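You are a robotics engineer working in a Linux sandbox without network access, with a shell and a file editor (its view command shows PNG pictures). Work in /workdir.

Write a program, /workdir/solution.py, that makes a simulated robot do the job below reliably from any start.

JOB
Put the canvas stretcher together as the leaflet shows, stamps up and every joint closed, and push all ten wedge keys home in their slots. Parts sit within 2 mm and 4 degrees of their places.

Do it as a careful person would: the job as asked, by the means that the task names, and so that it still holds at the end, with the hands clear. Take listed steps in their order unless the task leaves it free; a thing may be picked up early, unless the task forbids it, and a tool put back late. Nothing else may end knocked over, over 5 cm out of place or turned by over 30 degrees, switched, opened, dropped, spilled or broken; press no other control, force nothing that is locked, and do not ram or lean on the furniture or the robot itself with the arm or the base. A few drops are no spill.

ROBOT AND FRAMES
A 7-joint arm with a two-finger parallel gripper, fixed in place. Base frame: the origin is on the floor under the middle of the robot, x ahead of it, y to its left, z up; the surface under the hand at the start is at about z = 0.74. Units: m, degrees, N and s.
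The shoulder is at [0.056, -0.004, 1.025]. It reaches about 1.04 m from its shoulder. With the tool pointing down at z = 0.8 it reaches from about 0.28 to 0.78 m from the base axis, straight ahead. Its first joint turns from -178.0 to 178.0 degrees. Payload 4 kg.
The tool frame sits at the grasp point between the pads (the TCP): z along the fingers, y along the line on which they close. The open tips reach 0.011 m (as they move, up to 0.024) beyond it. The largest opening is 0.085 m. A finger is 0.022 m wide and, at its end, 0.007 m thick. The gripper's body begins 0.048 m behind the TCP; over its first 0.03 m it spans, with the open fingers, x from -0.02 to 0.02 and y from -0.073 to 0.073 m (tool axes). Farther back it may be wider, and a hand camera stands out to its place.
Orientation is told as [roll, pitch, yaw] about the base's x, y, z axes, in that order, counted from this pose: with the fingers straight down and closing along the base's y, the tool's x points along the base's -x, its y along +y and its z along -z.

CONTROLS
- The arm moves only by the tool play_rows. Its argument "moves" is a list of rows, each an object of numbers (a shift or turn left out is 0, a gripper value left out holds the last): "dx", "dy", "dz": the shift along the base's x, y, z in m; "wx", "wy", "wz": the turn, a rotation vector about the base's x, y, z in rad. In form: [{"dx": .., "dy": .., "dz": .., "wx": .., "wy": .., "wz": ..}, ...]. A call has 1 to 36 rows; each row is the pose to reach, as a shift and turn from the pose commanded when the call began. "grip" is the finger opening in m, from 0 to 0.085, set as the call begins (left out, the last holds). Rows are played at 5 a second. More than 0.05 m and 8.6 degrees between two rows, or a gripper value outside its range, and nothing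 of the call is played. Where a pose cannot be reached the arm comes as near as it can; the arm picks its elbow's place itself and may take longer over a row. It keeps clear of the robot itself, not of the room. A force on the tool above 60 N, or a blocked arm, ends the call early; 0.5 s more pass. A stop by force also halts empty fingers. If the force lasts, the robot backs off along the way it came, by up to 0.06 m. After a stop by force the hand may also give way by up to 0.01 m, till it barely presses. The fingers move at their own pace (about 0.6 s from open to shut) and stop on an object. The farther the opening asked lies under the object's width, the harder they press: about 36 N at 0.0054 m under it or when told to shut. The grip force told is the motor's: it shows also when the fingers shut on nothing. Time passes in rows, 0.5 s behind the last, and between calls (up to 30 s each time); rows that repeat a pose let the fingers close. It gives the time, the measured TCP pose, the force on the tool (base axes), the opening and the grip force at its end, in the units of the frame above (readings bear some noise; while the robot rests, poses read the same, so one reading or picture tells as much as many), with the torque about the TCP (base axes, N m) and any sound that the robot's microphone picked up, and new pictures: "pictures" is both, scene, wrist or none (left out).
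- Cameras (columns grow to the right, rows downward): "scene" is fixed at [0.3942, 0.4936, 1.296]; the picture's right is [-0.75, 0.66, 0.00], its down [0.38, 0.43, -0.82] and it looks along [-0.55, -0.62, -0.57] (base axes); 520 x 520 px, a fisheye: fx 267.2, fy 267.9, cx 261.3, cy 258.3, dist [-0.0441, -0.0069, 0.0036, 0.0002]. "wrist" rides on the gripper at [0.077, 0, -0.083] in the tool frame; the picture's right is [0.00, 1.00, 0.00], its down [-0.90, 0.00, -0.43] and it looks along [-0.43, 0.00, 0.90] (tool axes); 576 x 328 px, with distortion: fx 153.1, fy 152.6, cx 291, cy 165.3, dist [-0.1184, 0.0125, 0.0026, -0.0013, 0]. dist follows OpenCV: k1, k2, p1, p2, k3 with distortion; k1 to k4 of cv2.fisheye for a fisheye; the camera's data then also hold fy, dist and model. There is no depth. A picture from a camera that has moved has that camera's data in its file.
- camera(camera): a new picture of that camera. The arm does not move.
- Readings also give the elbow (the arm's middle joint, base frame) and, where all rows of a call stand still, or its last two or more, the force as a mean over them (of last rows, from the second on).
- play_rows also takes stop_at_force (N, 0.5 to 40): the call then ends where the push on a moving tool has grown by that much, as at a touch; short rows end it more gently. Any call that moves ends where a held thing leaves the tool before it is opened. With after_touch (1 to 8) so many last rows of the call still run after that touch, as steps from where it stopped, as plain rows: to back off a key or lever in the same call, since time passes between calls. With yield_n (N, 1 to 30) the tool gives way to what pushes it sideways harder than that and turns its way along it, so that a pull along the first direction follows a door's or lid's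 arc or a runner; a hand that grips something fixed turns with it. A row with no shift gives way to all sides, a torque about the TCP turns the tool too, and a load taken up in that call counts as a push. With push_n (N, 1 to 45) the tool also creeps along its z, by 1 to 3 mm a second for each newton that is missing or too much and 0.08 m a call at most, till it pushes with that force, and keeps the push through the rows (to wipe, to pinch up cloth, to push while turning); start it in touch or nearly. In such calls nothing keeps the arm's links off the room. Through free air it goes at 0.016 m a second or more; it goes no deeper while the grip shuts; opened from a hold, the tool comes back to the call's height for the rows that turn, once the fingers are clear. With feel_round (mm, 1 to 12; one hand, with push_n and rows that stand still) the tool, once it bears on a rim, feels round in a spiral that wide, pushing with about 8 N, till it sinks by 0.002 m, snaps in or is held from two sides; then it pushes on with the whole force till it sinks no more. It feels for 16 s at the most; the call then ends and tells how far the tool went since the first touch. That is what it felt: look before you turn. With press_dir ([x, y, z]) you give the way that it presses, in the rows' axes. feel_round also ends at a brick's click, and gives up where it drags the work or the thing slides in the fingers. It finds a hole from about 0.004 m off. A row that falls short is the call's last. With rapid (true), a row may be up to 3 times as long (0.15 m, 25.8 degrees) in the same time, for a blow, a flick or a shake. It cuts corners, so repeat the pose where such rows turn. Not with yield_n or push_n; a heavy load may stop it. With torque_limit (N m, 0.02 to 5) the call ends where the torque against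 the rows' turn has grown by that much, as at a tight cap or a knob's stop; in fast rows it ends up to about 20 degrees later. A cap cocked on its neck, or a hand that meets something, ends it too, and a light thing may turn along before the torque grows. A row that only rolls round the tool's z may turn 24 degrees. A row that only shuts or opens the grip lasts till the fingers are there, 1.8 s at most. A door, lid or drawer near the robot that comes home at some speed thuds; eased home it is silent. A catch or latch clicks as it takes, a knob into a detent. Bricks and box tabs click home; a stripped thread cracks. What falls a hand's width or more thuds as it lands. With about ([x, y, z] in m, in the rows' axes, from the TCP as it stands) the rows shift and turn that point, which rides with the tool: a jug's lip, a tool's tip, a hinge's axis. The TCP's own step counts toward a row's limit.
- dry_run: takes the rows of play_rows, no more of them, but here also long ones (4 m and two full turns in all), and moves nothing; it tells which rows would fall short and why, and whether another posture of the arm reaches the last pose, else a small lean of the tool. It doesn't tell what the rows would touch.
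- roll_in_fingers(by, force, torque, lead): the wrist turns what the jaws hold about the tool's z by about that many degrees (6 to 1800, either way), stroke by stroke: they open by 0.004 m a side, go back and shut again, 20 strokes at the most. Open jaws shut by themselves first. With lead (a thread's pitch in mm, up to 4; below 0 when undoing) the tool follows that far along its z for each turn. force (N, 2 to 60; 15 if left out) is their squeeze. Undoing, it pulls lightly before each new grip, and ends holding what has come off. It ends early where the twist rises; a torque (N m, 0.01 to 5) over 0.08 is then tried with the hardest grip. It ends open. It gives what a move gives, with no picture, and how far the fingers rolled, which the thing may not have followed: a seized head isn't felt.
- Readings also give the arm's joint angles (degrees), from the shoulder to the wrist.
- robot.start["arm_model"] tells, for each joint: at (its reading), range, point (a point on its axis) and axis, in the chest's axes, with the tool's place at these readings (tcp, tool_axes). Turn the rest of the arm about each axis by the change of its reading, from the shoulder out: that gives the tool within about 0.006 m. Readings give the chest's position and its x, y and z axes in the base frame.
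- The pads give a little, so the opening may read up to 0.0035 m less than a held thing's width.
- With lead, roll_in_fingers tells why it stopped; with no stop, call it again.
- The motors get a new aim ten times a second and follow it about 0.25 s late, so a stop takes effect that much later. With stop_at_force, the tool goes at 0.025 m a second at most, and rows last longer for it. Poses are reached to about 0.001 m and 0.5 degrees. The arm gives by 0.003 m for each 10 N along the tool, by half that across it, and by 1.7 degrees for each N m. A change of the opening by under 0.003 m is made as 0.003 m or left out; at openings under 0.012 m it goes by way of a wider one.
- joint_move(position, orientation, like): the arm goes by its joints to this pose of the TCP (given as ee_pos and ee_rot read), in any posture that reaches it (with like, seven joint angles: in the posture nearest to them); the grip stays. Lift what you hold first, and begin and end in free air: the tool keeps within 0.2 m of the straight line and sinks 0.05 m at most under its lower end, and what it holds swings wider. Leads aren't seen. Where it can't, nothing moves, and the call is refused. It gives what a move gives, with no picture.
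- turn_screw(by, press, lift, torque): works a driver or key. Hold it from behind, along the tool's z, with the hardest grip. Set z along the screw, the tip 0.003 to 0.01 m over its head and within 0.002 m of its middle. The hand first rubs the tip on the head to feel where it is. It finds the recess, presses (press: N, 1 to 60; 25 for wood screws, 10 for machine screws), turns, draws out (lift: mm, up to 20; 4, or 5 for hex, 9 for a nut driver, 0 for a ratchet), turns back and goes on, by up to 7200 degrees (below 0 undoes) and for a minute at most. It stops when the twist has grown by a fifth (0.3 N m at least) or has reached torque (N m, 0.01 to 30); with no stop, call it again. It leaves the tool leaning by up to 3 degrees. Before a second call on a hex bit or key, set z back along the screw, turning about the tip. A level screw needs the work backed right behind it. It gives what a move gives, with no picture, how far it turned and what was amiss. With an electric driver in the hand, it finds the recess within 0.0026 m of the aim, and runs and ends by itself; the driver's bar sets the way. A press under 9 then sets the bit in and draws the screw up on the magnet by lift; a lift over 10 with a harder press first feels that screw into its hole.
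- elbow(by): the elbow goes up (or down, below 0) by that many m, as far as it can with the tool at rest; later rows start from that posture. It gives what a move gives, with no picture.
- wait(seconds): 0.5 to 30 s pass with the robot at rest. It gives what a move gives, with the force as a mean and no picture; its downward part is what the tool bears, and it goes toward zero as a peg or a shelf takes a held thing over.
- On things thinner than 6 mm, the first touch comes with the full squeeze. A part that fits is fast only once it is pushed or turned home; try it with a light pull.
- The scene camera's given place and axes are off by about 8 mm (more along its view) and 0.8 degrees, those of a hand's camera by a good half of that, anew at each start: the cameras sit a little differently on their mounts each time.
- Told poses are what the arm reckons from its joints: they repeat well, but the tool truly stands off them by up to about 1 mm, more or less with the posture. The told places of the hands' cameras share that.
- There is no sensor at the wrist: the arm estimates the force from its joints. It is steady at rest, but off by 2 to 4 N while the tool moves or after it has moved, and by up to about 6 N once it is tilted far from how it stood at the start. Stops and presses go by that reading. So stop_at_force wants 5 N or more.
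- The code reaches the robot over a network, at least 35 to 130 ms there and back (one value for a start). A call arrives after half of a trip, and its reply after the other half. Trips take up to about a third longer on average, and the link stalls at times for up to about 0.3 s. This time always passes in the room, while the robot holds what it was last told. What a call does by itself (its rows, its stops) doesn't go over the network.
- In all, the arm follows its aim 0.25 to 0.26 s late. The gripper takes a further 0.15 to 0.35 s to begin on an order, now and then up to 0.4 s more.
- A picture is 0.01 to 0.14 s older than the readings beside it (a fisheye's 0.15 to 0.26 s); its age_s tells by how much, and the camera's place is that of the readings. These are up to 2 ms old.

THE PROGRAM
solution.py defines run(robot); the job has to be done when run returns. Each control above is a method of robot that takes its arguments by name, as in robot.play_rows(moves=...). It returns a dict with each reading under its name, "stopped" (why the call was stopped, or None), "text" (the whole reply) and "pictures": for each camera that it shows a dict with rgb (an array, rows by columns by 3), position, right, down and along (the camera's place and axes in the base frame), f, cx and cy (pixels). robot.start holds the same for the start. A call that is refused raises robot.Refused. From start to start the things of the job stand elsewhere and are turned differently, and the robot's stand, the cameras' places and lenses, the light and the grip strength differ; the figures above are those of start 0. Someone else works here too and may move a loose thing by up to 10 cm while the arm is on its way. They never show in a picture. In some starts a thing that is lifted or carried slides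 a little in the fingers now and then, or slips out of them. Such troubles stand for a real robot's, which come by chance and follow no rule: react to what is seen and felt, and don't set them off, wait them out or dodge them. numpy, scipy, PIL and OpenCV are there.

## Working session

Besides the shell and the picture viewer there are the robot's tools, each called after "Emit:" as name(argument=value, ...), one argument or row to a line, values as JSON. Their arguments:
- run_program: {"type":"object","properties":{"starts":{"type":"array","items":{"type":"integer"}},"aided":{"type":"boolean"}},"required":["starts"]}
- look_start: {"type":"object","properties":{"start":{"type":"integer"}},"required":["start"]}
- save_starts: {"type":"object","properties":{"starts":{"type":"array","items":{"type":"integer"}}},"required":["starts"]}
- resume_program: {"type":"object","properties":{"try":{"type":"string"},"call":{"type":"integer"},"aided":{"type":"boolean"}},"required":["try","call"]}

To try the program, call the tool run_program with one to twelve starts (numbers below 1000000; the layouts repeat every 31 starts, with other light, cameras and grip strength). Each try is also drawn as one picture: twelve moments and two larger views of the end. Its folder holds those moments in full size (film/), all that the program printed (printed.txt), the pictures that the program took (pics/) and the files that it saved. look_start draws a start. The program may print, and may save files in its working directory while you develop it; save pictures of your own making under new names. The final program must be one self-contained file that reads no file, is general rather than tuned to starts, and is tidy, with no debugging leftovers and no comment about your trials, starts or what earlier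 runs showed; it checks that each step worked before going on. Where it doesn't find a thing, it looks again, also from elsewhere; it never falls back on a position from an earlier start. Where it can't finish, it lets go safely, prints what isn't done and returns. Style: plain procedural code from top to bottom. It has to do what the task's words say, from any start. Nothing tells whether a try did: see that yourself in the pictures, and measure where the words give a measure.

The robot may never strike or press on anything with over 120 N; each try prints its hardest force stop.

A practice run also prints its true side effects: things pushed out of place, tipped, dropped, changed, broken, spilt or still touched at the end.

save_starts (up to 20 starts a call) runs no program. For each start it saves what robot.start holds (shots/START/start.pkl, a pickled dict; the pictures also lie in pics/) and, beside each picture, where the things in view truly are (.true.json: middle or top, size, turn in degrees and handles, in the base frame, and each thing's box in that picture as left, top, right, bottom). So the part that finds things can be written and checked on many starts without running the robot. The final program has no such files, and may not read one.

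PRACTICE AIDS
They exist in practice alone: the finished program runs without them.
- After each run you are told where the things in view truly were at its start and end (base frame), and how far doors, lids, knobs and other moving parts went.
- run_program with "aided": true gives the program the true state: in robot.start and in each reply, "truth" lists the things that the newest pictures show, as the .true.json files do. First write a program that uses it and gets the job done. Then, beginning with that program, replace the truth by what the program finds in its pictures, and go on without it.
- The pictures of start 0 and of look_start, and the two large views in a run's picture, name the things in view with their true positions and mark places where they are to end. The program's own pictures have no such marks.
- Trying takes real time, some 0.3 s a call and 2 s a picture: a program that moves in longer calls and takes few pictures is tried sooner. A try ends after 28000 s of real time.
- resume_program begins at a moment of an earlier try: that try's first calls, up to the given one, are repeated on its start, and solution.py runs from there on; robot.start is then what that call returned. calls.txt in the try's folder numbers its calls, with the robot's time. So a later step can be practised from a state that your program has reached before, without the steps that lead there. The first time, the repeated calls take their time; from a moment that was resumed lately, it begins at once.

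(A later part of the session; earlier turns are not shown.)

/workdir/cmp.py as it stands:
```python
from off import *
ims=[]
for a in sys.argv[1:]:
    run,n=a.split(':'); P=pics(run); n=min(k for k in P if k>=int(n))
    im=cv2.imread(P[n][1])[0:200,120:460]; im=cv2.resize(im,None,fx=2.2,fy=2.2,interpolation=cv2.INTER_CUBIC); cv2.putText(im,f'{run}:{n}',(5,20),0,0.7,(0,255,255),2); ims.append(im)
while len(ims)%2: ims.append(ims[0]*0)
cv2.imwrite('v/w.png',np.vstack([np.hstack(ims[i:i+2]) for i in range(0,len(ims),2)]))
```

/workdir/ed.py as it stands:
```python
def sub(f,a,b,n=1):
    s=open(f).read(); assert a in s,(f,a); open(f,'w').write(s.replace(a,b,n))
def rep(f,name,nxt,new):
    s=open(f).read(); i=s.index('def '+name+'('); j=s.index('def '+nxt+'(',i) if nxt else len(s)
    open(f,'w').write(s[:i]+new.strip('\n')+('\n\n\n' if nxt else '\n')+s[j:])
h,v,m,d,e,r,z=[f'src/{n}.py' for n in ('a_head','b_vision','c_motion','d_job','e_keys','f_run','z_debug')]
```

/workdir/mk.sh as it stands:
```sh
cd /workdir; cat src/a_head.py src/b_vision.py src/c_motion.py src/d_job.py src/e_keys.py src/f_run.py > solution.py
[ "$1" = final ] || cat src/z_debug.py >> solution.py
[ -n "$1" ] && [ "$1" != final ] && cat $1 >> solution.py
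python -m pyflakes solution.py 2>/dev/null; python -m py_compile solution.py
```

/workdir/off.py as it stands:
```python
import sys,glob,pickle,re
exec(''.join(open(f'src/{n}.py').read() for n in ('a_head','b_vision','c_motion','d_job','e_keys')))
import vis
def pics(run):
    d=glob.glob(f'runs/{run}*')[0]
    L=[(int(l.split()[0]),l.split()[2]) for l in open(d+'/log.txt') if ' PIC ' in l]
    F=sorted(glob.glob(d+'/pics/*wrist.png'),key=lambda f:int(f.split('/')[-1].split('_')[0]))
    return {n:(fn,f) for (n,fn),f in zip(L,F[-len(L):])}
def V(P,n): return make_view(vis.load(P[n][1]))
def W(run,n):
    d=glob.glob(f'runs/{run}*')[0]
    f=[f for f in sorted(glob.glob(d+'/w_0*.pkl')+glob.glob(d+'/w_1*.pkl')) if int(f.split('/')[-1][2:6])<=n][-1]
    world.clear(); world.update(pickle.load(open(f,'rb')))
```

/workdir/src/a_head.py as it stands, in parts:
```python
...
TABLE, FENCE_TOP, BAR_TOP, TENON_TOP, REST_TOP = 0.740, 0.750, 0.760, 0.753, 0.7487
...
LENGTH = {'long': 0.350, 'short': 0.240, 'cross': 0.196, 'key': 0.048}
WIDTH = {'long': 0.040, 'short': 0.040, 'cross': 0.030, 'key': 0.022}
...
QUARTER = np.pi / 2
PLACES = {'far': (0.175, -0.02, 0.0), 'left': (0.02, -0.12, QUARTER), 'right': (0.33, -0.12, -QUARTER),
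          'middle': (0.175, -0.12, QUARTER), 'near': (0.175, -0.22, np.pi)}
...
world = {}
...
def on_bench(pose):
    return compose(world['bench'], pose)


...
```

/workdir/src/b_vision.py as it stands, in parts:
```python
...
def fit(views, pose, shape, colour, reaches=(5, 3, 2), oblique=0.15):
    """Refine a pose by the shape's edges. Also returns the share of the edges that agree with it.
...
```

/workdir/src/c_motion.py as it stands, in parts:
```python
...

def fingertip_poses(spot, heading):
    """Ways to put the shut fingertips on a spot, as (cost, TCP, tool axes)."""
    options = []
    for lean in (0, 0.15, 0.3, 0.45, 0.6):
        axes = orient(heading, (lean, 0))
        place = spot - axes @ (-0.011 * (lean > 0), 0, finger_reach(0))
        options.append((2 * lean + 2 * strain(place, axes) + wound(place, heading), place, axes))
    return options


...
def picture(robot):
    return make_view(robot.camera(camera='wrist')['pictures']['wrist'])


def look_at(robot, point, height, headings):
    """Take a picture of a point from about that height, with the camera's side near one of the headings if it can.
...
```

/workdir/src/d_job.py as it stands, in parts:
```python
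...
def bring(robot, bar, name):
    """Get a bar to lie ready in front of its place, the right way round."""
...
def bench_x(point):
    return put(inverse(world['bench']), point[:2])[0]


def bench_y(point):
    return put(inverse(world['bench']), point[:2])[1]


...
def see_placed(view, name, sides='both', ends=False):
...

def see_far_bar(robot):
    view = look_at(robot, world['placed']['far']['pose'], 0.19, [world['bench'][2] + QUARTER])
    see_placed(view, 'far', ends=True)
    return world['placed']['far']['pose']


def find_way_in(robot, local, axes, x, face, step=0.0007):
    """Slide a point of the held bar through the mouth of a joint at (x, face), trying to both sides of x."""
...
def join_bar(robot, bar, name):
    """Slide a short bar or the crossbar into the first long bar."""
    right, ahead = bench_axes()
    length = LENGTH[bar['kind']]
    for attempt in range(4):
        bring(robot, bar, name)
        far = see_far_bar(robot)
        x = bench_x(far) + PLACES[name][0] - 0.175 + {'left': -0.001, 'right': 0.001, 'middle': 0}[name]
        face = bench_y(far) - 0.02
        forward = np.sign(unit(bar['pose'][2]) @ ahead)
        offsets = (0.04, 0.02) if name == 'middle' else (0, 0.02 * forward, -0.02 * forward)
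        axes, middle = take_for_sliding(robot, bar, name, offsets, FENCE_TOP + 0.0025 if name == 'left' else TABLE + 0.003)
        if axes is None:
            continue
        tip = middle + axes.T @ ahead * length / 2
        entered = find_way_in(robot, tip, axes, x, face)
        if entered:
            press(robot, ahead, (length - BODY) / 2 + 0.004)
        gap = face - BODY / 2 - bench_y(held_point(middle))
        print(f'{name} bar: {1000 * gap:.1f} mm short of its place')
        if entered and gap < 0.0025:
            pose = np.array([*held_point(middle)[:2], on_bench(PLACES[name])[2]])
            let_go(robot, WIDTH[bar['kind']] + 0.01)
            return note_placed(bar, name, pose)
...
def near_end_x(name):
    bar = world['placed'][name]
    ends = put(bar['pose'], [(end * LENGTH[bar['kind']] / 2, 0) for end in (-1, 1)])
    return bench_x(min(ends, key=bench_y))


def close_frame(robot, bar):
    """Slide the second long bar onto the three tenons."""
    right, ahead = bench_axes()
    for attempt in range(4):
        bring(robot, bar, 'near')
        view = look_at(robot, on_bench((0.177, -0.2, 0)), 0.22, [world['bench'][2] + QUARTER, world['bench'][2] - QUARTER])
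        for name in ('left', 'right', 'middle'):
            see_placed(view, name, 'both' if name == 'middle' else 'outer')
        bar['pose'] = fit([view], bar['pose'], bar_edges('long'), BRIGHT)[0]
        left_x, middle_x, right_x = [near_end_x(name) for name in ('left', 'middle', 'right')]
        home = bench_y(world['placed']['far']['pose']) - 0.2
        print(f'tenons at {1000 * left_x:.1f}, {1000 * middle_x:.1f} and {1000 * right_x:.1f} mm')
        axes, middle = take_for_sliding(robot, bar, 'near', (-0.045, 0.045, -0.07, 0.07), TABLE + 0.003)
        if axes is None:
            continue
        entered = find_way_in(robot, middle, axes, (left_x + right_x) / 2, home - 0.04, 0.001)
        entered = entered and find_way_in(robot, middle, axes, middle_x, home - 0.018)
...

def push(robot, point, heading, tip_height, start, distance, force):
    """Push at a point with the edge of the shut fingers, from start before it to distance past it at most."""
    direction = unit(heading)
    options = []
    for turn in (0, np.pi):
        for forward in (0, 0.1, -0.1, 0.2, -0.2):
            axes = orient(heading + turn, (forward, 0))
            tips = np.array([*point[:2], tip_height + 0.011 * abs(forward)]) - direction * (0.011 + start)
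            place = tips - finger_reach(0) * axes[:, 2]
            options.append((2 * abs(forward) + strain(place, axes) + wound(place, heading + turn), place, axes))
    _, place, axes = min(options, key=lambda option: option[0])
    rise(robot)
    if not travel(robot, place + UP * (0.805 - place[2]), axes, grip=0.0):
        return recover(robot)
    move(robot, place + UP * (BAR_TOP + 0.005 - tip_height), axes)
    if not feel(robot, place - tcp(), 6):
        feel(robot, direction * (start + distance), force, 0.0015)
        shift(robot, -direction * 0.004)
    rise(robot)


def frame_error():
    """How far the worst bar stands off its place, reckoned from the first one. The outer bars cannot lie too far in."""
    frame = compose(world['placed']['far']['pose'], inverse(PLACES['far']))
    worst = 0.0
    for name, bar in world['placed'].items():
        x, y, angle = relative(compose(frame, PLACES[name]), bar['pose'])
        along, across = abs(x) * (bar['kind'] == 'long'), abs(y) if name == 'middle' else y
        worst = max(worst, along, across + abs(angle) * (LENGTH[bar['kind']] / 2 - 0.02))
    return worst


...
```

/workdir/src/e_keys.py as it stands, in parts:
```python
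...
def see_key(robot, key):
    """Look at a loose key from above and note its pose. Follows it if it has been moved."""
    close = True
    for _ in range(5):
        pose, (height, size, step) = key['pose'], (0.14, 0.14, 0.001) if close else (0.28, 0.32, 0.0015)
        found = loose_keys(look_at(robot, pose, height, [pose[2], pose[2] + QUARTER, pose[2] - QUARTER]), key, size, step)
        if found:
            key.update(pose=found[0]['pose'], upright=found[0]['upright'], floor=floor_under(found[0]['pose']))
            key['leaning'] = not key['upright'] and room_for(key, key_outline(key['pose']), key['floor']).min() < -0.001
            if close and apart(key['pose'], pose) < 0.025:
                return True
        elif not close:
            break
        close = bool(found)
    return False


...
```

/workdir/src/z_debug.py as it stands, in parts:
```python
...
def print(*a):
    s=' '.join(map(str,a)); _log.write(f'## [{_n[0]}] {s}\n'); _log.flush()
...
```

```bash
cd /workdir && python bl.py 027 | cut -c1-900
```

```text
===== runs/027_start0
[36] laying a short bar aside | 
 [44] DROP short z0.755 tilt4 | sp0.73 | sp0.59 | [53] top 0.7670 tips 0.7525 | [57] grope 0.0403 | [57] LIFT | sp0.8 | sp0.81 | [70] laying a short bar aside | 
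 [115] DROP short z0.759 tilt7 | sp0.62 | sp0.39 | [124] top 0.7706 tips 0.7525 | [128] grope 0.04 | [128] LIFT | 
 [131] DROP short z0.75 tilt0 | sp0.81 | sp0.8 | 
 [186] DROP short z0.766 tilt17 | sp0.53 | sp0.59 | [195] top 0.7708 tips 0.7625 | [199] grope 0.0417 | [199] LIFT | sp0.74 | sp0.8 | 
 [220] DROP short z0.756 tilt4 | sp0.76 | sp0.77 | e0.67/-0.20 | [231] check [-0. -0.5 -1.2] 0.05 56 | [231] the bar has been moved | sp0.85 | sp0.83 | 
 [246] DROP short z0.77 tilt0 | sp0.69 | sp0.44 | [255] top 0.7807 tips 0.7625 | [260] grope 0.04 | [260] LIFT | sp0.84 | sp0.87 | [314] laying a cross bar aside | 
 [322] DROP cross z0.75 tilt0 | sp0.3 | sp0.27 | [331] top 0.7608 tips 0.7425 | [335] grope 0.03 | [335] LIFT | sp0.69 | sp0.76 | [348] laying a cross bar aside | sp0.78 | sp0.76 | [364] laying a cross bar aside | 
 [386] DROP cross z0.75 tilt0 | sp0.66 | sp0.58 | 
 [441] DROP long z0.767 tilt11 | sp0.71 | sp0.58 | [450] top 0.7798 tips 0.7625 | [454] grope 0.042 | [454] LIFT | sp0.87 | sp0.81 | 
 [475] DROP long z0.75 tilt0 | sp0.74 | sp0.85 | [548] far [0. 0. 0.] left [ 0. 0.2 -0.3] right [ 0. -0.4 0. ] middle [ 0. 0.1 -0.1] near [ 0.7 -0.7 -0.1] | [548] frame: the worst bar is 0.7 mm from its place | [548] done: the frame is closed and all ten keys are home
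===== runs/027_start10

 [44] DROP long z0.75 tilt0 | sp0.84 | sp0.75 | 
 [100] DROP short z0.77 tilt0 | sp0.66 | sp0.38 | [109] top 0.7810 tips 0.7625 | [113] grope 0.04 | [113] LIFT | 
 [116] DROP short z0.756 tilt5 | sp0.64 | sp0.48 | [125] top 0.7683 tips 0.7425 | [129] grope 0.04 | [129] LIFT | 
 [132] DROP short z0.75 tilt0 | sp0.68 | sp0.52 | [141] top 0.7611 tips 0.7425 | [145] grope 0.04 | [145] LIFT | sp0.73 | sp0.65 | 
 [205] DROP short z0.75 tilt0 | sp0.69 | sp0.6 | [214] top 0.7612 tips 0.7425 | [218] grope 0.04 | [218] LIFT | sp0.78 | sp0.75 | 
 [277] DROP cross z0.77 tilt0 | sp0.17 | sp0.15 | [286] top 0.7811 tips 0.7625 | [290] grope 0.03 | [290] LIFT | sp0.75 | sp0.71 | 
 [349] DROP long z0.762 tilt8 | sp0.62 | sp0.6 | [358] top 0.7730 tips 0.7430 | [362] grope 0.04 | [362] LIFT | sp0.46 | sp0.33 | 
 [386] DROP long z0.761 tilt4 | sp0.8 | sp0.7 | [395] top 0.7735 tips 0.7625 | [399] grope 0.0404 | [399] LIFT | 
 [402] DROP long z0.75 tilt0 | sp0.86 | sp0.86 | [476] far [ 0. -0. 0.] right [-0. -0.5 -0.1] left [ 0. 0.1 -0.2] middle [ 0. 0.1 -0.1] near [ 0.5 -0.9 0. ] | [476] frame: the worst bar is 0.5 mm from its place | [476] done: the frame is closed and all ten keys are home
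===== runs/027_start12

 [44] DROP long z0.766 tilt5 | sp0.72 | sp0.71 | [53] top 0.7783 tips 0.7483 | [57] grope 0.0395 | [57] LIFT | 
 [60] DROP long z0.75 tilt0 | sp0.67 | sp0.56 | [69] top 0.7611 tips 0.7525 | [73] grope 0.04 | [73] LIFT | sp0.76 | sp0.6 | 
 [94] DROP long z0.758 tilt3 | sp0.8 | sp0.7 | [103] top 0.7691 tips 0.7425 | [107] grope 0.04 | [107] LIFT | sp0.75 | sp0.59 | 
 [167] DROP short z0.75 tilt0 | sp0.58 | sp0.29 | 
 [184] DROP short z0.75 tilt0 | sp0.66 | sp0.66 | 
 [201] DROP short z0.75 tilt0 | sp0.67 | sp0.52 | 
 [256] DROP short z0.761 tilt46 | sp0.42 | sp0.38 | [265] top 0.7610 tips 0.7625 | [265] DRAG | sp0.41 | sp0.33 | [279] stopped: stopped in row 3: the held thing left the tool; the commanded pose is now the measured one | sp0.36 | sp0.18 | 
 [337] DROP cross z0.756 tilt4 | sp0.41 | sp0.59 | [346] top 0.7685 tips 0.7625 | [350] grope 0.0299 | [350] LIFT | sp0.61 | sp0.57 | [370] stopped: stopped in row 6: the held thing left the tool; the commanded pose is now the measured one | sp0.2 | sp0.08 | [377] top 0.7810 tips 0.7625 | [381] grope 0.0299 | [381] LIFT | sp0.62 | sp0.61 | 
 [402] DROP cross z0.755 tilt23 | sp0.48 | sp0.44 | e0.51/-1.00 | 
 [457] DROP long z0.768 tilt7 | sp0.61 | sp0.68 | [466] top 0.7817 tips 0.7625 | [470] grope 0.04 | [470] LIFT | sp0.29 | sp-0.0 | [546] far [ 0. -0. 0.] right [-0. -0.5 -0.1] left [-0. -0.1 -0. ] middle [ 0. 0.2 -0. ] near [ 0.5 -1. -0. ] | [546] frame: the worst bar is 0.5 mm from its place | [546] done: the frame is closed and all ten keys are home
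===== runs/027_start14
[36] laying a cross bar aside | 
 [44] DROP cross z0.76 tilt0 | sp0.8 | sp0.8 | [53] top 0.7704 tips 0.7525 | [57] grope 0.0299 | [57] LIFT | 
 [60] DROP cross z0.75 tilt0 | sp0.75 | sp0.72 | [69] laying a cross bar aside | 
 [114] DROP short z0.759 tilt7 | sp0.79 | sp0.75 | [123] top 0.7715 tips 0.7525 | [127] grope 0.0405 | [127] LIFT | sp0.81 | sp0.79 | [178] laying a long bar aside | 
 [186] DROP long z0.75 tilt0 | sp0.8 | sp0.78 | [195] top 0.7606 tips 0.7425 | [199] grope 0.0399 | [199] LIFT | 
 [202] DROP long z0.75 tilt0 | sp0.84 | sp0.81 | [211] laying a long bar aside | [227] check [ 0. -1.1 0.4] 0.02 66 | [227] the bar has been moved | sp0.79 | sp0.73 | 
 [242] DROP short z0.766 tilt13 | sp0.62 | sp0.61 | [251] top 0.7800 tips 0.7625 | [255] grope 0.042 | [255] LIFT | 
 [258] DROP short z0.75 tilt0 | sp0.8 | sp0.76 | [267] top 0.7605 tips 0.7425 | [271] grope 0.0399 | [271] LIFT | [272] stopped: stopped in row 3: the held thing left the tool; the commanded pose is now the measured one | sp0.81 | sp0.77 | [279] top 0.7607 tips 0.7425 | [283] grope 0.0399 | [283] LIFT | sp0.78 | sp0.77 | 
 [342] DROP cross z0.766 tilt26 | sp0.69 | sp0.67 | [351] top 0.7783 tips 0.7625 | [355] grope 0.0313 | [355] LIFT | sp0.75 | sp0.73 | [375] stopped: stopped in row 5: the held thing left the tool; the commanded pose is now the measured one | sp0.74 | sp0.72 | [411] the tenon missed at 0.0 mm | [419] the tenon missed at 0.7 mm | [427] the tenon missed at -0.7 mm | [449] MISS | sp0.89 | sp0.87 | [463] MISS | sp0.89 | sp0.86 | [478] stopped: stopped in row 3: the held thing left the tool; the commanded pose is now the measured one | sp0.89 | sp0.87 | [514] the tenon missed at 0.0 mm | [521] the tenon missed at 1.0 mm | [528] the tenon missed at -1.0 mm | [536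] the tenon missed at 0.0 mm | [543] the tenon missed at 2.0 mm | [551] the tenon missed at -2.0 mm | [558] the tenon missed at 1.0 mm | [565] the tenon missed at -1.0 mm | [572] the tenon missed at 3.0 mm | [579] the tenon missed at -
===== runs/027_start15

 [44] DROP long z0.759 tilt3 | sp0.74 | sp0.68 | [53] top 0.7706 tips 0.7625 | [57] grope 0.04 | [57] LIFT | sp0.81 | sp0.79 | 
 [78] DROP long z0.764 tilt0 | sp0.71 | sp0.71 | [87] top 0.7748 tips 0.7562 | [91] grope 0.04 | [91] LIFT | 
 [94] DROP long z0.75 tilt0 | sp0.79 | sp0.77 | 
 [150] DROP short z0.75 tilt0 | sp0.76 | sp0.71 | 
 [205] DROP short z0.756 tilt20 | sp0.74 | sp0.72 | [219] MISS | sp0.75 | sp0.75 | [233] MISS | sp0.76 | sp0.73 | [242] top 0.7669 tips 0.7425 | [247] grope 0.0432 | [247] LIFT | sp0.76 | sp0.75 | 
 [268] DROP short z0.75 tilt0 | sp0.77 | sp0.74 | 
 [285] DROP short z0.75 tilt0 | sp0.78 | sp0.73 | 
 [340] DROP cross z0.75 tilt0 | sp0.71 | sp0.7 | 
 [395] DROP long z0.758 tilt3 | sp0.82 | sp0.78 | [404] top 0.7698 tips 0.7425 | [408] grope 0.04 | [408] LIFT | sp0.84 | sp0.84 | 
 [429] DROP long z0.766 tilt8 | sp0.77 | sp0.75 | [438] top 0.7789 tips 0.7625 | [442] grope 0.0412 | [442] LIFT | sp0.85 | sp0.85 | [518] far [0. 0. 0.] right [-0. -0.5 -0.1] left [ 0. 0.1 -0.3] middle [ 0. 0.3 -0.2] near [ 0.5 -1.1 -0.1] | [518] frame: the worst bar is 0.7 mm from its place | [518] done: the frame is closed and all ten keys are home
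===== runs/027_start7
[42] stopped: stopped in row 3: the held thing left the tool; the commanded pose is now the measured one | sp0.81 | sp0.77 | 
 [57] DROP long z0.77 tilt0 | sp0.76 | sp0.72 | [66] top 0.7808 tips 0.7625 | [70] grope 0.04 | [70] LIFT | 
 [73] DROP long z0.75 tilt0 | sp0.83 | sp0.73 | [82] top 0.7608 tips 0.7562 | [82] DRAG | sp0.88 | sp0.73 | 
 [137] DROP short z0.77 tilt0 | sp0.72 | sp0.52 | [146] top 0.7810 tips 0.7625 | [150] grope 0.04 | [150] LIFT | 
 [153] DROP short z0.765 tilt13 | sp0.6 | sp0.51 | [162] top 0.7796 tips 0.7625 | [166] grope 0.0416 | [166] LIFT | sp0.74 | sp0.74 | [217] laying a cross bar aside | 
 [239] DROP short z0.75 tilt0 | sp0.8 | sp0.65 | 
 [297] DROP cross z0.75 tilt0 | sp0.62 | sp0.51 | 
 [352] DROP long z0.768 tilt7 | sp0.71 | sp0.62 | [361] top 0.7809 tips 0.7625 | [365] grope 0.04 | [365] LIFT | sp0.9 | sp0.9 | [441] far [0. 0. 0.] right [-0. -0.4 -0.1] left [ 0. 0.2 -0.2] middle [ 0. 0.1 -0.2] near [ 0.4 -0.7 -0.1] | [441] frame: the worst bar is 0.6 mm from its place | [441] done: the frame is closed and all ten keys are home
```

```bash
cd /workdir && grep "^##" runs/027_start14/log.txt | grep -v "spot\|missed\|check\|bar at" | sed -n '22,60p' | cut -c1-150; cat tr.py; python - <<'E'
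import re,numpy as np
L=open('runs/027_start14/log.txt').read().split('\n')
last=None
for i,l in enumerate(L):
    if l.startswith('   T'):
        for m in re.findall(r'(\w)(\[[^\]]*\])(-?\d+)/(\d+)',l):
            p=eval(m[1])
            if m[0]=='s' and np.hypot(p[0]-0.23,p[1]+0.41)<0.06 and int(L[i-1].split()[0])>300:
                c=(p,m[2],m[3])
                if c!=last and (last is None or np.hypot(p[0]-last[0][0],p[1]-last[0][1])>0.0015 or c[1]!=last[1]): print(L[i-1][:110],c); last=c
E
```

```text
## [127]   lifting the bar off what it lies on
## [173] left bar: -1.3 mm short of its place
## [178] laying a long bar aside
## [186] BARDROP long [ 0.1156 -0.4635  0.8036]
## [188]   the bar has slipped out
## [195]   top 0.7606 tips 0.7425
## [199]   grope 0.0399
## [199]   lifting the bar off what it lies on
## [202] BARDROP long [ 0.1277 -0.4485  0.8046]
## [204]   the bar has slipped out
## [211] laying a long bar aside
## [227]   the bar has been moved
## [242] BARDROP short [ 0.1717 -0.4417  0.8071]
## [244]   the bar has slipped out
## [251]   top 0.7800 tips 0.7625
## [255]   grope 0.042
## [255]   lifting the bar off what it lies on
## [258] BARDROP short [ 0.1561 -0.4746  0.8229]
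## [260]   the bar has slipped out
## [267]   top 0.7605 tips 0.7425
## [271]   grope 0.0399
## [271]   lifting the bar off what it lies on
## [272]   stopped: stopped in row 3: the held thing left the tool; the commanded pose is now the measured one
## [272]   the bar has slipped out
## [279]   top 0.7607 tips 0.7425
## [283]   grope 0.0399
## [283]   lifting the bar off what it lies on
## [329] right bar: -0.0 mm short of its place
## [342] BARDROP cross [ 0.4016 -0.1988  0.8054]
## [344]   the bar has slipped out
## [351]   top 0.7783 tips 0.7625
## [355]   grope 0.0313
## [355]   lifting the bar off what it lies on
## [375]   stopped: stopped in row 5: the held thing left the tool; the commanded pose is now the measured one
## [375]   the bar has slipped out
## [439] middle bar: -1.1 mm short of its place
## [449]   the bar is not between the fingers
## [463]   the bar is not between the fingers
## [478]   stopped: stopped in row 3: the held thing left the tool; the commanded pose is now the measured one
import sys,re,glob,numpy as np
d=glob.glob(f'runs/{sys.argv[1]}*')[0]
for arg in sys.argv[2:]:
    k,x,y,r=arg.split(','); x,y,r=float(x),float(y),float(r)
    last=None;out=[]
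    for l in open(d+'/log.txt'):
        m=re.match(r'(\d+) (\d+\.\d)? ?(\S*)',l)
        if m and m.group(2): n=m.group(1);t=m.group(2);fn=m.group(3).replace('shift<','').replace('move<','').split('<')[0]
        if l.startswith('   T'):
            for kk,p,rest in re.findall(r'([a-z])\[([^\]]*)\](\S*)',l):
                p=eval(p)
                if kk==k and np.hypot(p[0]-x,p[1]-y)<r and (p,rest)!=last:
                    last=(p,rest); out.append(f'{n}:{fn}:{p[0]*1000:.0f},{p[1]*1000:.0f},{p[2]*1000-740:.0f},{rest}')
    print(arg,' '.join(out)); print()
303 483.9 travel<carry_bar<bring d=[-62.9, 192.3, 0.7] [0.203, -0.3855, 0.8045] [-0.1, 0.0, 134.8] F[-1.0, -1. ([0.204, -0.386, 0.79], '135', '0')
318 503.6 shift<take_for_sliding<join_bar d=[0.1, -0.0, -1.0] [0.2029, -0.3875, 0.7644] [0.0, 0.1, 135.3] F[0. ([0.203, -0.388, 0.75], '135', '0')
319 504.4 shift<slide_to<find_way_in d=[6.4, -2.3, 0.0] [0.209, -0.3889, 0.7643] [0.0, -0.3, 135.4] F[-1.4, -0 ([0.209, -0.389, 0.75], '135', '0')
320 505.1 shift<find_way_in<join_bar d=[0.7, -2.1, 0.0] [0.2104, -0.3901, 0.764] [-0.1, -0.1, 135.0] F[-0.1, 0 ([0.211, -0.39, 0.75], '135', '0')
321 505.9 shift<find_way_in<join_bar d=[1.2, -1.6, 0.0] [0.2117, -0.3918, 0.7641] [-0.1, 0.1, 135.0] F[0.0, 1. ([0.212, -0.392, 0.75], '135', '0')
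322 506.6 shift<find_way_in<join_bar d=[1.4, -1.4, 0.0] [0.213, -0.3936, 0.7641] [0.2, 0.1, 135.1] F[0.2, 1.5, ([0.213, -0.394, 0.75], '135', '0')
324 508.1 shift<find_way_in<join_bar d=[1.4, -1.4, 0.0] [0.2156, -0.3967, 0.7638] [0.1, 0.1, 135.1] F[0.1, 0.5 ([0.216, -0.397, 0.75], '135', '0')
325 508.8 shift<find_way_in<join_bar d=[1.4, -1.4, 0.0] [0.2176, -0.3984, 0.764] [0.2, 0.1, 135.1] F[0.3, 0.3, ([0.218, -0.398, 0.75], '135', '0')
326 511.2 shift<feel<press d=[31.2, -31.0, 0.0] [0.2426, -0.423, 0.764] [0.1, -0.2, 135.1] F[-1.7, -1.8, -0.1] ([0.243, -0.423, 0.75], '135', '0')
355 557.2 grip<grope_bar<free_bar d=[0.0, 0.0, 0.0] [0.4493, -0.1413, 0.7855] [-0.1, 0.1, 137.1] F[0.1, -1.9,  ([0.242, -0.423, 0.75], '134', '0')
571 790.1 shift<find_way_in<close_frame d=[1.8, -1.0, 0.0] [0.2118, -0.2545, 0.7639] [-0.2, -7.0, 45.0] F[-3.2 ([0.243, -0.422, 0.75], '133', '0')
578 795.3 shift<find_way_in<close_frame d=[1.0, -1.8, 0.0] [0.2153, -0.251, 0.7639] [-0.1, -7.0, 45.1] F[-2.7, ([0.243, -0.422, 0.75], '134', '0')
586 801.2 shift<find_way_in<close_frame d=[1.4, -1.4, 0.0] [0.2113, -0.2556, 0.764] [0.4, -6.6, 44.9] F[-3.8,  ([0.243, -0.422, 0.75], '133', '0')
587 802.0 shift<find_way_in<close_frame d=[-2.4, 2.4, -0.0] [0.2106, -0.2561, 0.7637] [0.1, -6.6, 44.9] F[-0.5 ([0.243, -0.422, 0.75], '134', '0')
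677 877.6 shift<slide_to<find_way_in d=[-0.8, 9.0, -0.0] [0.2138, -0.244, 0.7649] [-0.4, -6.8, 45.5] F[0.4, -0 ([0.243, -0.422, 0.75], '133', '0')
681 880.5 shift<find_way_in<close_frame d=[1.4, -1.4, 0.0] [0.2191, -0.2478, 0.7647] [0.3, -7.1, 45.1] F[-1.1, ([0.243, -0.422, 0.75], '134', '0')
690 887.5 shift<find_way_in<close_frame d=[1.4, -1.4, 0.0] [0.2141, -0.2526, 0.7646] [0.4, -7.0, 45.0] F[-6.3, ([0.243, -0.422, 0.75], '133', '0')
691 888.2 shift<find_way_in<close_frame d=[-3.4, 3.4, -0.0] [0.2132, -0.2534, 0.7651] [-0.1, -6.9, 45.0] F[-0. ([0.243, -0.422, 0.75], '134', '0')
893 1055.5 shift<find_way_in<close_frame d=[1.3, -1.6, 0.0] [0.232, -0.2612, 0.764] [-0.1, -6.7, 45.2] F[-2.6, ([0.242, -0.423, 0.75], '135', '0')
894 1056.3 shift<find_way_in<close_frame d=[1.5, -1.3, 0.0] [0.2332, -0.262, 0.764] [-0.1, -6.7, 45.2] F[-3.5, ([0.242, -0.423, 0.75], '134', '0')
895 1057.2 shift<find_way_in<close_frame d=[1.3, -1.5, 0.0] [0.2344, -0.2645, 0.7635] [0.1, -7.0, 44.9] F[-2.9 ([0.242, -0.423, 0.75], '135', '0')
900 1060.9 shift<slide_to<find_way_in d=[-5.5, 5.6, -0.0] [0.2308, -0.2613, 0.7644] [-0.3, -6.7, 44.1] F[-0.4, ([0.237, -0.421, 0.75], '134', '0')
902 1062.4 shift<find_way_in<close_frame d=[1.3, -1.5, 0.0] [0.2335, -0.2635, 0.7647] [0.3, -6.7, 45.4] F[-2.4 ([0.239, -0.422, 0.75], '134', '0')
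904 1063.9 shift<find_way_in<close_frame d=[1.5, -1.3, 0.0] [0.2352, -0.2649, 0.7642] [0.0, -6.9, 45.7] F[-4.8 ([0.241, -0.424, 0.75], '134', '0')
907 1066.1 shift<slide_to<find_way_in d=[-3.9, 5.7, -0.0] [0.2312, -0.2597, 0.7641] [-0.2, -6.8, 43.9] F[-1.0, ([0.235, -0.419, 0.75], '134', '0')
908 1066.8 shift<find_way_in<close_frame d=[1.6, -1.2, 0.0] [0.2328, -0.2608, 0.7641] [0.0, -7.3, 45.0] F[-1.4 ([0.236, -0.42, 0.75], '133', '0')
909 1067.6 shift<find_way_in<close_frame d=[1.3, -1.5, 0.0] [0.2342, -0.2618, 0.7649] [0.0, -6.9, 45.6] F[-1.8 ([0.238, -0.421, 0.751], '133', '0')
910 1068.3 shift<find_way_in<close_frame d=[1.2, -1.7, 0.0] [0.2343, -0.2629, 0.764] [0.3, -6.6, 45.6] F[-3.2, ([0.238, -0.422, 0.75], '134', '0')
911 1069.1 shift<find_way_in<close_frame d=[1.7, -1.1, 0.0] [0.236, -0.2635, 0.7641] [0.2, -6.7, 45.6] F[-4.8, ([0.241, -0.424, 0.75], '133', '0')
913 1070.5 shift<find_way_in<close_frame d=[-2.7, 2.7, -0.0] [0.235, -0.2624, 0.7645] [0.0, -6.6, 45.1] F[-1.8 ([0.239, -0.422, 0.75], '133', '0')
914 1071.3 shift<slide_to<find_way_in d=[-4.8, 3.2, 0.0] [0.2311, -0.2609, 0.7646] [0.0, -7.1, 44.4] F[0.9, -0 ([0.235, -0.42, 0.75], '134', '0')
916 1072.8 shift<find_way_in<close_frame d=[1.6, -1.2, 0.0] [0.2338, -0.2624, 0.7641] [-0.1, -6.8, 45.5] F[-1. ([0.238, -0.421, 0.75], '134', '0')
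917 1073.5 shift<find_way_in<close_frame d=[1.2, -1.6, 0.0] [0.2347, -0.2632, 0.7641] [0.1, -6.7, 45.8] F[-3.9 ([0.239, -0.423, 0.75], '134', '0')
918 1074.2 shift<find_way_in<close_frame d=[1.2, -1.7, 0.0] [0.2356, -0.2642, 0.7643] [0.0, -6.7, 45.7] F[-4.1 ([0.241, -0.424, 0.75], '134', '0')
921 1076.5 shift<slide_to<find_way_in d=[-5.4, 2.6, 0.0] [0.2297, -0.2627, 0.7648] [-0.3, -6.8, 44.2] F[0.1, 0 ([0.235, -0.421, 0.751], '135', '0')
922 1077.2 shift<find_way_in<close_frame d=[2.4, -0.4, 0.0] [0.2323, -0.2632, 0.7642] [0.3, -7.2, 45.1] F[-0.1 ([0.236, -0.421, 0.75], '134', '0')
924 1078.7 shift<find_way_in<close_frame d=[0.9, -2.0, 0.0] [0.2335, -0.2644, 0.7642] [0.1, -6.9, 45.7] F[-2.4 ([0.238, -0.423, 0.75], '134', '0')
925 1079.4 shift<find_way_in<close_frame d=[1.3, -1.5, 0.0] [0.2346, -0.265, 0.764] [0.1, -7.0, 45.6] F[-3.7,  ([0.24, -0.424, 0.75], '134', '0')
928 1081.7 shift<slide_to<find_way_in d=[-2.5, 6.0, -0.0] [0.2313, -0.2604, 0.764] [-0.3, -6.9, 44.1] F[0.1, - ([0.234, -0.419, 0.75], '134', '0')
929 1082.4 shift<find_way_in<close_frame d=[2.4, -0.4, 0.0] [0.2337, -0.2598, 0.764] [0.3, -6.9, 45.1] F[-2.4, ([0.235, -0.419, 0.75], '133', '0')
930 1083.1 shift<find_way_in<close_frame d=[0.9, -1.9, 0.0] [0.234, -0.2615, 0.7638] [-0.1, -6.9, 45.7] F[-3.0 ([0.237, -0.421, 0.75], '133', '0')
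931 1083.9 shift<find_way_in<close_frame d=[1.6, -1.2, 0.0] [0.2352, -0.2616, 0.7639] [0.2, -6.8, 45.9] F[-5.0 ([0.239, -0.422, 0.75], '133', '0')
932 1084.6 shift<find_way_in<close_frame d=[1.1, -1.7, 0.0] [0.2363, -0.2628, 0.7642] [0.1, -6.8, 45.3] F[-5.7 ([0.241, -0.423, 0.75], '133', '0')
934 1086.1 shift<find_way_in<close_frame d=[-3.2, 3.2, -0.0] [0.2349, -0.262, 0.7642] [-0.1, -6.8, 44.7] F[-3. ([0.239, -0.422, 0.75], '133', '0')
935 1086.8 shift<slide_to<find_way_in d=[-5.3, 2.3, 0.0] [0.2305, -0.261, 0.7641] [0.0, -6.7, 44.1] F[-0.4, 0. ([0.233, -0.419, 0.75], '134', '0')
936 1087.6 shift<find_way_in<close_frame d=[1.7, -1.2, 0.0] [0.2318, -0.2621, 0.7641] [0.2, -7.1, 45.5] F[0.0, ([0.236, -0.421, 0.75], '134', '0')
939 1089.8 shift<find_way_in<close_frame d=[1.1, -1.7, 0.0] [0.2343, -0.2645, 0.7641] [0.0, -7.1, 45.0] F[-2.9 ([0.239, -0.424, 0.75], '134', '0')
942 1092.0 shift<slide_to<find_way_in d=[-2.6, 5.3, -0.0] [0.232, -0.2601, 0.7644] [-0.1, -7.1, 44.2] F[-0.3,  ([0.234, -0.419, 0.75], '133', '0')
944 1093.5 shift<find_way_in<close_frame d=[1.4, -1.5, 0.0] [0.2338, -0.2623, 0.7642] [0.2, -6.9, 45.6] F[-1.6 ([0.237, -0.422, 0.75], '133', '0')
946 1095.0 shift<find_way_in<close_frame d=[1.0, -1.9, 0.0] [0.2357, -0.2644, 0.7641] [0.1, -7.0, 45.3] F[-3.7 ([0.24, -0.425, 0.75], '133', '0')
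948 1096.5 shift<find_way_in<close_frame d=[-3.0, 3.0, -0.0] [0.2348, -0.2629, 0.7641] [-0.1, -6.9, 44.8] F[-2 ([0.239, -0.423, 0.75], '133', '0')
949 1097.2 shift<slide_to<find_way_in d=[-5.8, 1.9, 0.0] [0.2295, -0.2618, 0.7642] [0.0, -6.9, 44.1] F[-0.5, 0 ([0.232, -0.42, 0.75], '134', '0')
950 1098.0 shift<find_way_in<close_frame d=[1.5, -1.3, 0.0] [0.2312, -0.2634, 0.7641] [0.1, -6.9, 45.1] F[-0.8 ([0.234, -0.422, 0.75], '134', '0')
951 1098.7 shift<find_way_in<close_frame d=[1.5, -1.3, 0.0] [0.2325, -0.265, 0.7642] [0.2, -6.8, 45.7] F[-2.1, ([0.236, -0.424, 0.75], '134', '0')
952 1099.4 shift<find_way_in<close_frame d=[1.7, -1.2, 0.0] [0.2338, -0.2644, 0.764] [-0.1, -6.9, 45.9] F[-4.1 ([0.238, -0.424, 0.75], '134', '0')
953 1100.2 shift<find_way_in<close_frame d=[0.7, -2.1, 0.0] [0.2339, -0.2661, 0.7643] [0.2, -6.9, 45.3] F[-3.9 ([0.239, -0.426, 0.75], '134', '0')
955 1101.7 shift<find_way_in<close_frame d=[-2.4, 2.4, -0.0] [0.233, -0.2663, 0.7639] [0.1, -6.9, 45.0] F[-1.8 ([0.238, -0.426, 0.75], '135', '0')
956 1102.4 shift<slide_to<find_way_in d=[-1.0, 8.1, -0.0] [0.2331, -0.2598, 0.7644] [-0.3, -6.8, 44.0] F[-0.6, ([0.236, -0.421, 0.75], '133', '0')
958 1103.9 shift<find_way_in<close_frame d=[1.3, -1.5, 0.0] [0.236, -0.2616, 0.7644] [0.1, -6.8, 45.6] F[-3.2, ([0.238, -0.423, 0.75], '133', '0')
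960 1105.3 shift<find_way_in<close_frame d=[1.2, -1.6, 0.0] [0.2369, -0.2628, 0.764] [0.3, -6.9, 45.6] F[-6.2, ([0.24, -0.424, 0.75], '133', '0')
962 1106.8 shift<slide_to<find_way_in d=[-7.0, 0.3, 0.0] [0.2287, -0.2628, 0.7641] [-0.5, -6.9, 44.1] F[-0.7,  ([0.233, -0.423, 0.75], '135', '0')
963 1107.6 shift<find_way_in<close_frame d=[1.9, -0.9, 0.0] [0.2306, -0.2632, 0.7642] [0.2, -6.8, 45.1] F[-2.9 ([0.235, -0.424, 0.75], '134', '0')
966 1109.8 shift<find_way_in<close_frame d=[1.3, -1.6, 0.0] [0.2338, -0.2664, 0.7638] [0.2, -6.8, 45.2] F[-3.7 ([0.239, -0.426, 0.75], '134', '0')
969 1112.0 shift<slide_to<find_way_in d=[-0.7, 8.5, -0.0] [0.233, -0.2588, 0.7638] [-0.2, -6.8, 43.8] F[-1.6,  ([0.234, -0.419, 0.75], '133', '0')
970 1112.8 shift<find_way_in<close_frame d=[1.8, -1.1, 0.0] [0.2344, -0.2597, 0.7642] [0.1, -7.2, 45.5] F[-1.9 ([0.236, -0.421, 0.75], '132', '0')
972 1114.2 shift<find_way_in<close_frame d=[1.2, -1.7, 0.0] [0.2358, -0.2607, 0.764] [0.0, -6.9, 46.0] F[-4.1, ([0.238, -0.422, 0.75], '132', '0')
973 1115.0 shift<find_way_in<close_frame d=[1.3, -1.5, 0.0] [0.2366, -0.2623, 0.7642] [-0.2, -6.8, 45.2] F[-4. ([0.24, -0.424, 0.75], '132', '0')
976 1117.8 shift<slide_to<close_frame d=[-24.4, 24.2, 0.0] [0.2133, -0.2379, 0.7643] [-0.2, -7.1, 43.6] F[0.7, ([0.22, -0.407, 0.75], '132', '0')
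```

```bash
cd /workdir && grep "^##" runs/027_start14/log.txt | grep "tenons\|second\|long bar at" | tail -14 | cut -c1-120; awk '/^(50[5-9]|51[0-4]|52[01]) /{print substr($0,1,150)}' runs/027_start14/log.txt; grep -A1 "^513 " runs/027_start14/log.txt | tail -1 | sed 's/w\[[^]]*\]-\?[0-9]*\/[0-9]* \?//g'; grep " PIC .*close_frame" runs/027_start14/log.txt | cut -c1-60 | head -20; python cmp.py 027_start14:488 027_start14:494 027_start14:497 027_start14:600
```

```text
## [485]   long bar at [ 0.0932 -0.4953  1.913 ] edges 0.87 stamp 0.72
## [499]   long bar at [ 0.2444 -0.2057  0.7827] edges 1.00 stamp 0.67
## [501] tenons at 37.9, 176.9 and 330.5 mm
## [594] second long bar: 40.0 mm short of its place
## [600]   long bar at [ 0.2404 -0.2081  0.785 ] edges 1.00 stamp 0.71
## [602] tenons at 33.2, 177.0 and 328.5 mm
## [698] second long bar: 39.9 mm short of its place
## [704]   long bar at [ 0.2433 -0.2047  0.7865] edges 1.00 stamp 0.72
## [706] tenons at 31.9, 177.0 and 328.6 mm
## [801] second long bar: 39.9 mm short of its place
## [807]   long bar at [ 0.2436 -0.2059  0.7848] edges 1.00 stamp 0.74
## [809] tenons at 26.8, 176.7 and 329.2 mm
## [975] second long bar: 17.4 mm short of its place
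## [979] not done: the second long bar would not go onto the tenons; 4 of 5 bars are joined and 0 of 10 keys are in
505 739.8 shift<feel<grasp_bar d=[2.2, 1.3, -22.0] [0.2109, -0.2383, 0.7652] [0.4, -7.0, 44.7] F[1.2, -0.7, 0.5] op0.0529 [-44, 34, 27, 135, -54, 26, 
506 741.5 grip<grasp_bar<take_for_sliding d=[0.0, 0.0, 0.0] [0.2111, -0.2385, 0.7654] [0.4, -7.0, 44.7] F[1.6, -0.5, 0.5] op0.0399 [-44, 34, 27, 135, 
507 742.3 shift<take_for_sliding<close_frame d=[0.2, -0.1, -0.9] [0.2112, -0.2384, 0.7654] [0.0, -6.8, 45.0] F[0.0, -0.5, 4.0] op0.0399 [-44, 34, 27, 
508 743.1 shift<slide_to<find_way_in d=[-2.7, -9.5, 0.0] [0.2088, -0.247, 0.765] [-0.1, -6.8, 45.3] F[0.9, 1.3, 2.6] op0.0399 [-45, 34, 27, 134, -54, 
509 743.8 shift<find_way_in<close_frame d=[0.8, -2.0, 0.0] [0.2093, -0.2498, 0.7649] [-0.1, -6.7, 45.3] F[-0.2, 0.8, 1.4] op0.0399 [-45, 35, 28, 134, 
510 744.5 shift<find_way_in<close_frame d=[2.0, -0.9, 0.0] [0.2119, -0.2507, 0.7649] [0.0, -6.9, 44.8] F[-0.2, 0.3, -1.5] op0.0399 [-45, 35, 28, 134, 
511 745.3 shift<find_way_in<close_frame d=[1.1, -1.7, 0.0] [0.2129, -0.2529, 0.7649] [0.0, -7.0, 45.4] F[-0.4, 0.7, 0.0] op0.0399 [-45, 35, 28, 133, -
512 746.0 shift<find_way_in<close_frame d=[1.7, -1.2, 0.0] [0.2134, -0.2531, 0.7649] [0.1, -6.9, 45.1] F[-2.2, 1.7, -0.1] op0.0399 [-44, 35, 28, 133, 
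513 746.8 shift<find_way_in<close_frame d=[1.4, -1.4, 0.0] [0.2133, -0.2533, 0.7649] [0.2, -6.9, 45.0] F[-4.3, 3.0, 0.5] op0.0399 [-44, 35, 28, 133, -
514 747.5 shift<find_way_in<close_frame d=[1.4, -1.4, 0.0] [0.2133, -0.2533, 0.7649] [0.3, -6.9, 45.0] F[-8.2, 5.4, 4.2] op0.0399 [-44, 35, 28, 133, -
520 752.0 shift<find_way_in<close_frame d=[1.4, -1.4, 0.0] [0.2129, -0.254, 0.7648] [-0.2, -6.9, 45.0] F[-4.4, 2.0, -0.9] op0.0399 [-45, 35, 28, 133, 
521 752.7 shift<find_way_in<close_frame d=[1.4, -1.4, 0.0] [0.2131, -0.254, 0.7648] [0.0, -6.9, 45.0] F[-7.2, 3.6, -0.2] op0.0399 [-44, 35, 28, 133, -
   T s[0.455, -0.208, 0.75]-40/0 s[0.242, -0.423, 0.75]134/0 c[0.352, -0.314, 0.75]-45/0 l[0.247, -0.22, 0.75]45/0 l[0.422, -0.384, 0.75]-135/0
446 PIC picture<still_there<grasp_bar<bring<close_frame
460 PIC picture<still_there<grasp_bar<bring<close_frame
474 PIC picture<still_there<grasp_bar<bring<close_frame
487 PIC picture<still_there<grasp_bar<bring<close_frame
501 PIC picture<look_at<close_frame<g<build_frame
503 PIC picture<still_there<grasp_bar<take_for_sliding<close
602 PIC picture<look_at<close_frame<g<build_frame
604 PIC picture<still_there<grasp_bar<take_for_sliding<close
706 PIC picture<look_at<close_frame<g<build_frame
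708 PIC picture<still_there<grasp_bar<take_for_sliding<close
809 PIC picture<look_at<close_frame<g<build_frame
811 PIC picture<still_there<grasp_bar<take_for_sliding<close
```

View /workdir/v/w.png

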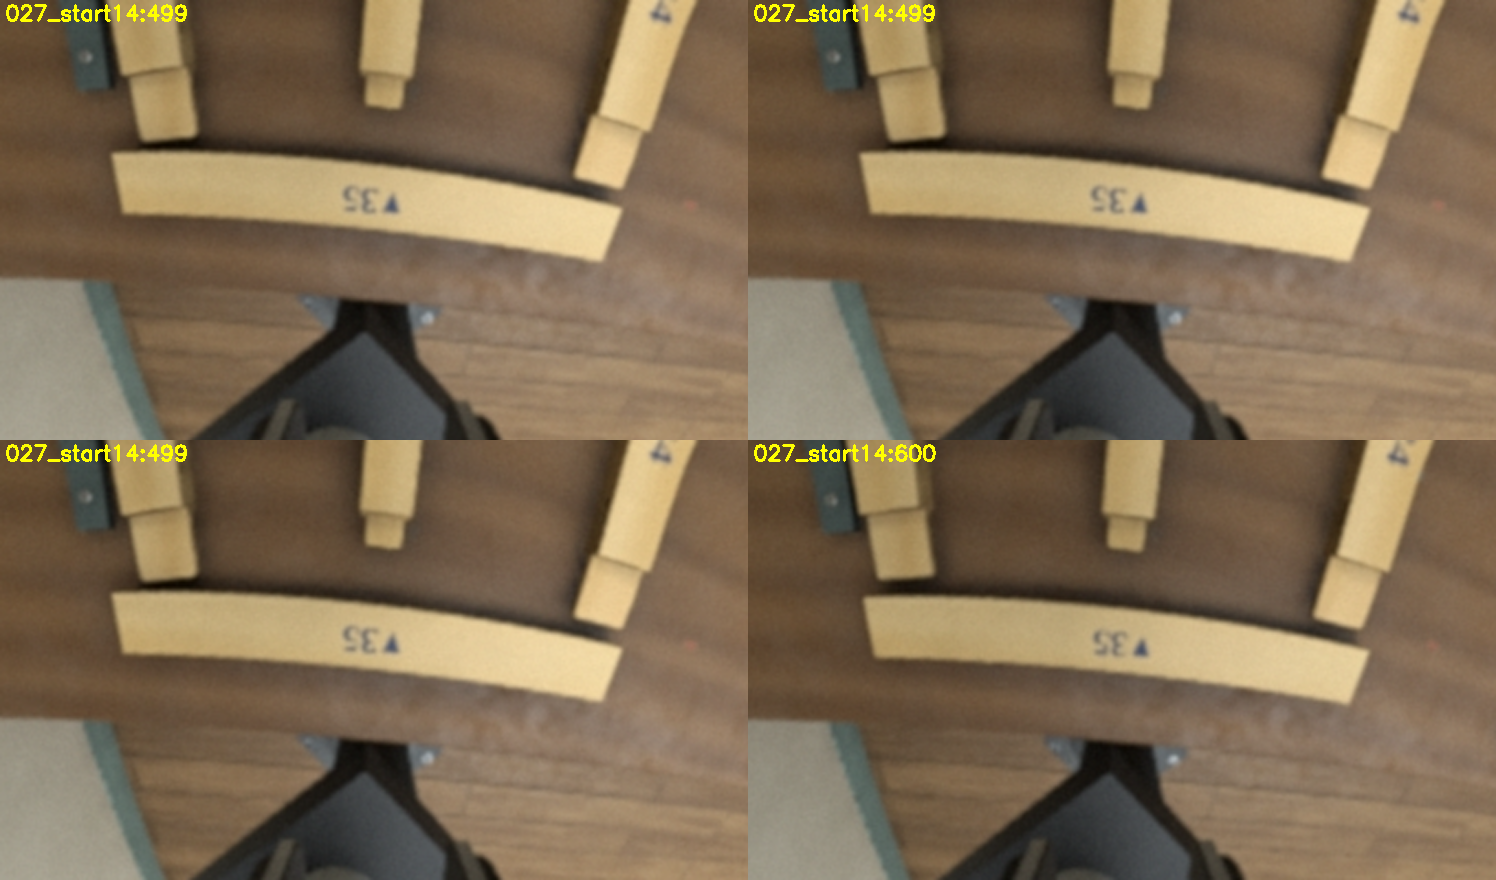

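```bash
cd /workdir && grep -h "tenons at" runs/02[0-7]*/log.txt | awk '{print $5,$6,$8}' | tr -d , | tr '\n' ';'; cat > p3.py <<'E'
from ed import *
sub(d,'''def close_frame(''','''def line_up_tenons(robot):
    """See where the three free tenons lie, and nudge back those that have been knocked aside. Returns the last picture."""
    heading = world['bench'][2]
    for attempt in range(6):
        view = look_at(robot, on_bench((0.177, -0.2, 0)), 0.22, [heading + QUARTER, heading - QUARTER])
        errors = {}
        for name in ('left', 'right', 'middle'):
            see_placed(view, name, 'both' if name == 'middle' else 'outer')
            errors[name] = near_end_x(name) - joint_x(name)
        name = max(errors, key=lambda name: abs(errors[name]))
        if abs(errors[name]) < 0.0035 or attempt == 5:
            return view
        print(f'the free end of the {name} bar is {1000 * errors[name]:.1f} mm out of line')
        bar, side = world['placed'][name], np.sign(errors[name])
        x = (bench_x(bar['pose']) + near_end_x(name)) / 2 + side * WIDTH[bar['kind']] / 2
        push(robot, on_bench((x, -0.18, 0)), heading + np.pi * (side > 0), TABLE + 0.004, 0.008, 0.75 * abs(errors[name]), 7)


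def close_frame(''')
sub(d,'''        view = look_at(robot, on_bench((0.177, -0.2, 0)), 0.22, [world['bench'][2] + QUARTER, world['bench'][2] - QUARTER])
        for name in ('left', 'right', 'middle'):
            see_placed(view, name, 'both' if name == 'middle' else 'outer')
        bar['pose'] = fit([view], bar['pose']''','''        bar['pose'] = fit([line_up_tenons(robot)], bar['pose']''')
sub(d,'''        far = see_far_bar(robot)
        x = bench_x(far) + PLACES[name][0] - 0.175 + {'left': -0.001, 'right': 0.001, 'middle': 0}[name]
        face = bench_y(far) - 0.02
''','''        see_placed(look_at(robot, far['pose'], 0.19, [world['bench'][2] + QUARTER]), 'far', ends=True)
        face = bench_y(far['pose']) - 0.02
''')
sub(d,"    length = LENGTH[bar['kind']]\n    for attempt in range(4):\n        bring(robot, bar, name)","    length, far = LENGTH[bar['kind']], world['placed']['far']\n    for _ in range(5):\n        bring(robot, bar, name)")
sub(d,"find_way_in(robot, tip, axes, x, face)","find_way_in(robot, tip, axes, joint_x(name), face)")
rep(d,'see_far_bar','find_way_in','''
def joint_x(name):
    """Where a bar meets the first long bar, along the bench. The short bars are kept a little outward until the frame is closed."""
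    return bench_x(world['placed']['far']['pose']) + PLACES[name][0] - 0.175 + {'left': -0.001, 'right': 0.001, 'middle': 0}[name]
''')
sub(d,"    for attempt in range(4):\n        bring(robot, bar, 'near')","    for _ in range(5):\n        bring(robot, bar, 'near')")
# push is a basic move
s=open(d).read(); i=s.index('def push('); j=s.index('def frame_error('); p=s[i:j]; open(d,'w').write(s[:i]+s[j:])
sub(m,'def fingertip_poses(',p+'def fingertip_poses(')
E
python p3.py; cat res.py; ls runs/027_start14/w_*
```

```text
23.2 179.9 335.9;23.8 180.2 333.5;20.5 175.2 332.9;20.8 175.5 332.4;20.9 177.0 332.2;18.7 174.4 330.4;18.6 174.4 331.0;18.3 174.1 330.7;19.0 175.4 331.2;18.7 174.3 331.7;18.4 174.7 331.4;19.0 174.4 330.8;20.0 173.8 329.1;37.9 176.9 330.5;33.2 177.0 328.5;31.9 177.0 328.6;26.8 176.7 329.2;19.4 174.6 332.3;18.4 174.0 331.5;import sys,base64,os
b=base64.b64encode(open(sys.argv[1],'rb').read()).decode()
body=open(sys.argv[2]).read() if os.path.exists(sys.argv[2]) else '    '+sys.argv[2]
open('/workdir/x_res.py','w').write(f"\nimport base64\ndef assemble(robot):\n    world.update(_pk.loads(base64.b64decode('{b}')))\n{body}\n")
os.system('bash /workdir/mk.sh x_res.py')
runs/027_start14/w_0034_build_frame.pkl
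runs/027_start14/w_0104_join_bar.pkl
runs/027_start14/w_0176_join_bar.pkl
runs/027_start14/w_0332_join_bar.pkl
runs/027_start14/w_0442_close_frame.pkl
runs/027_start14/w_end.pkl
```

```bash
cd /workdir && python res.py runs/027_start14/w_0442_close_frame.pkl "close_frame(robot, world['bars'][0]); tighten(robot)"
```

```text
(no output)
```

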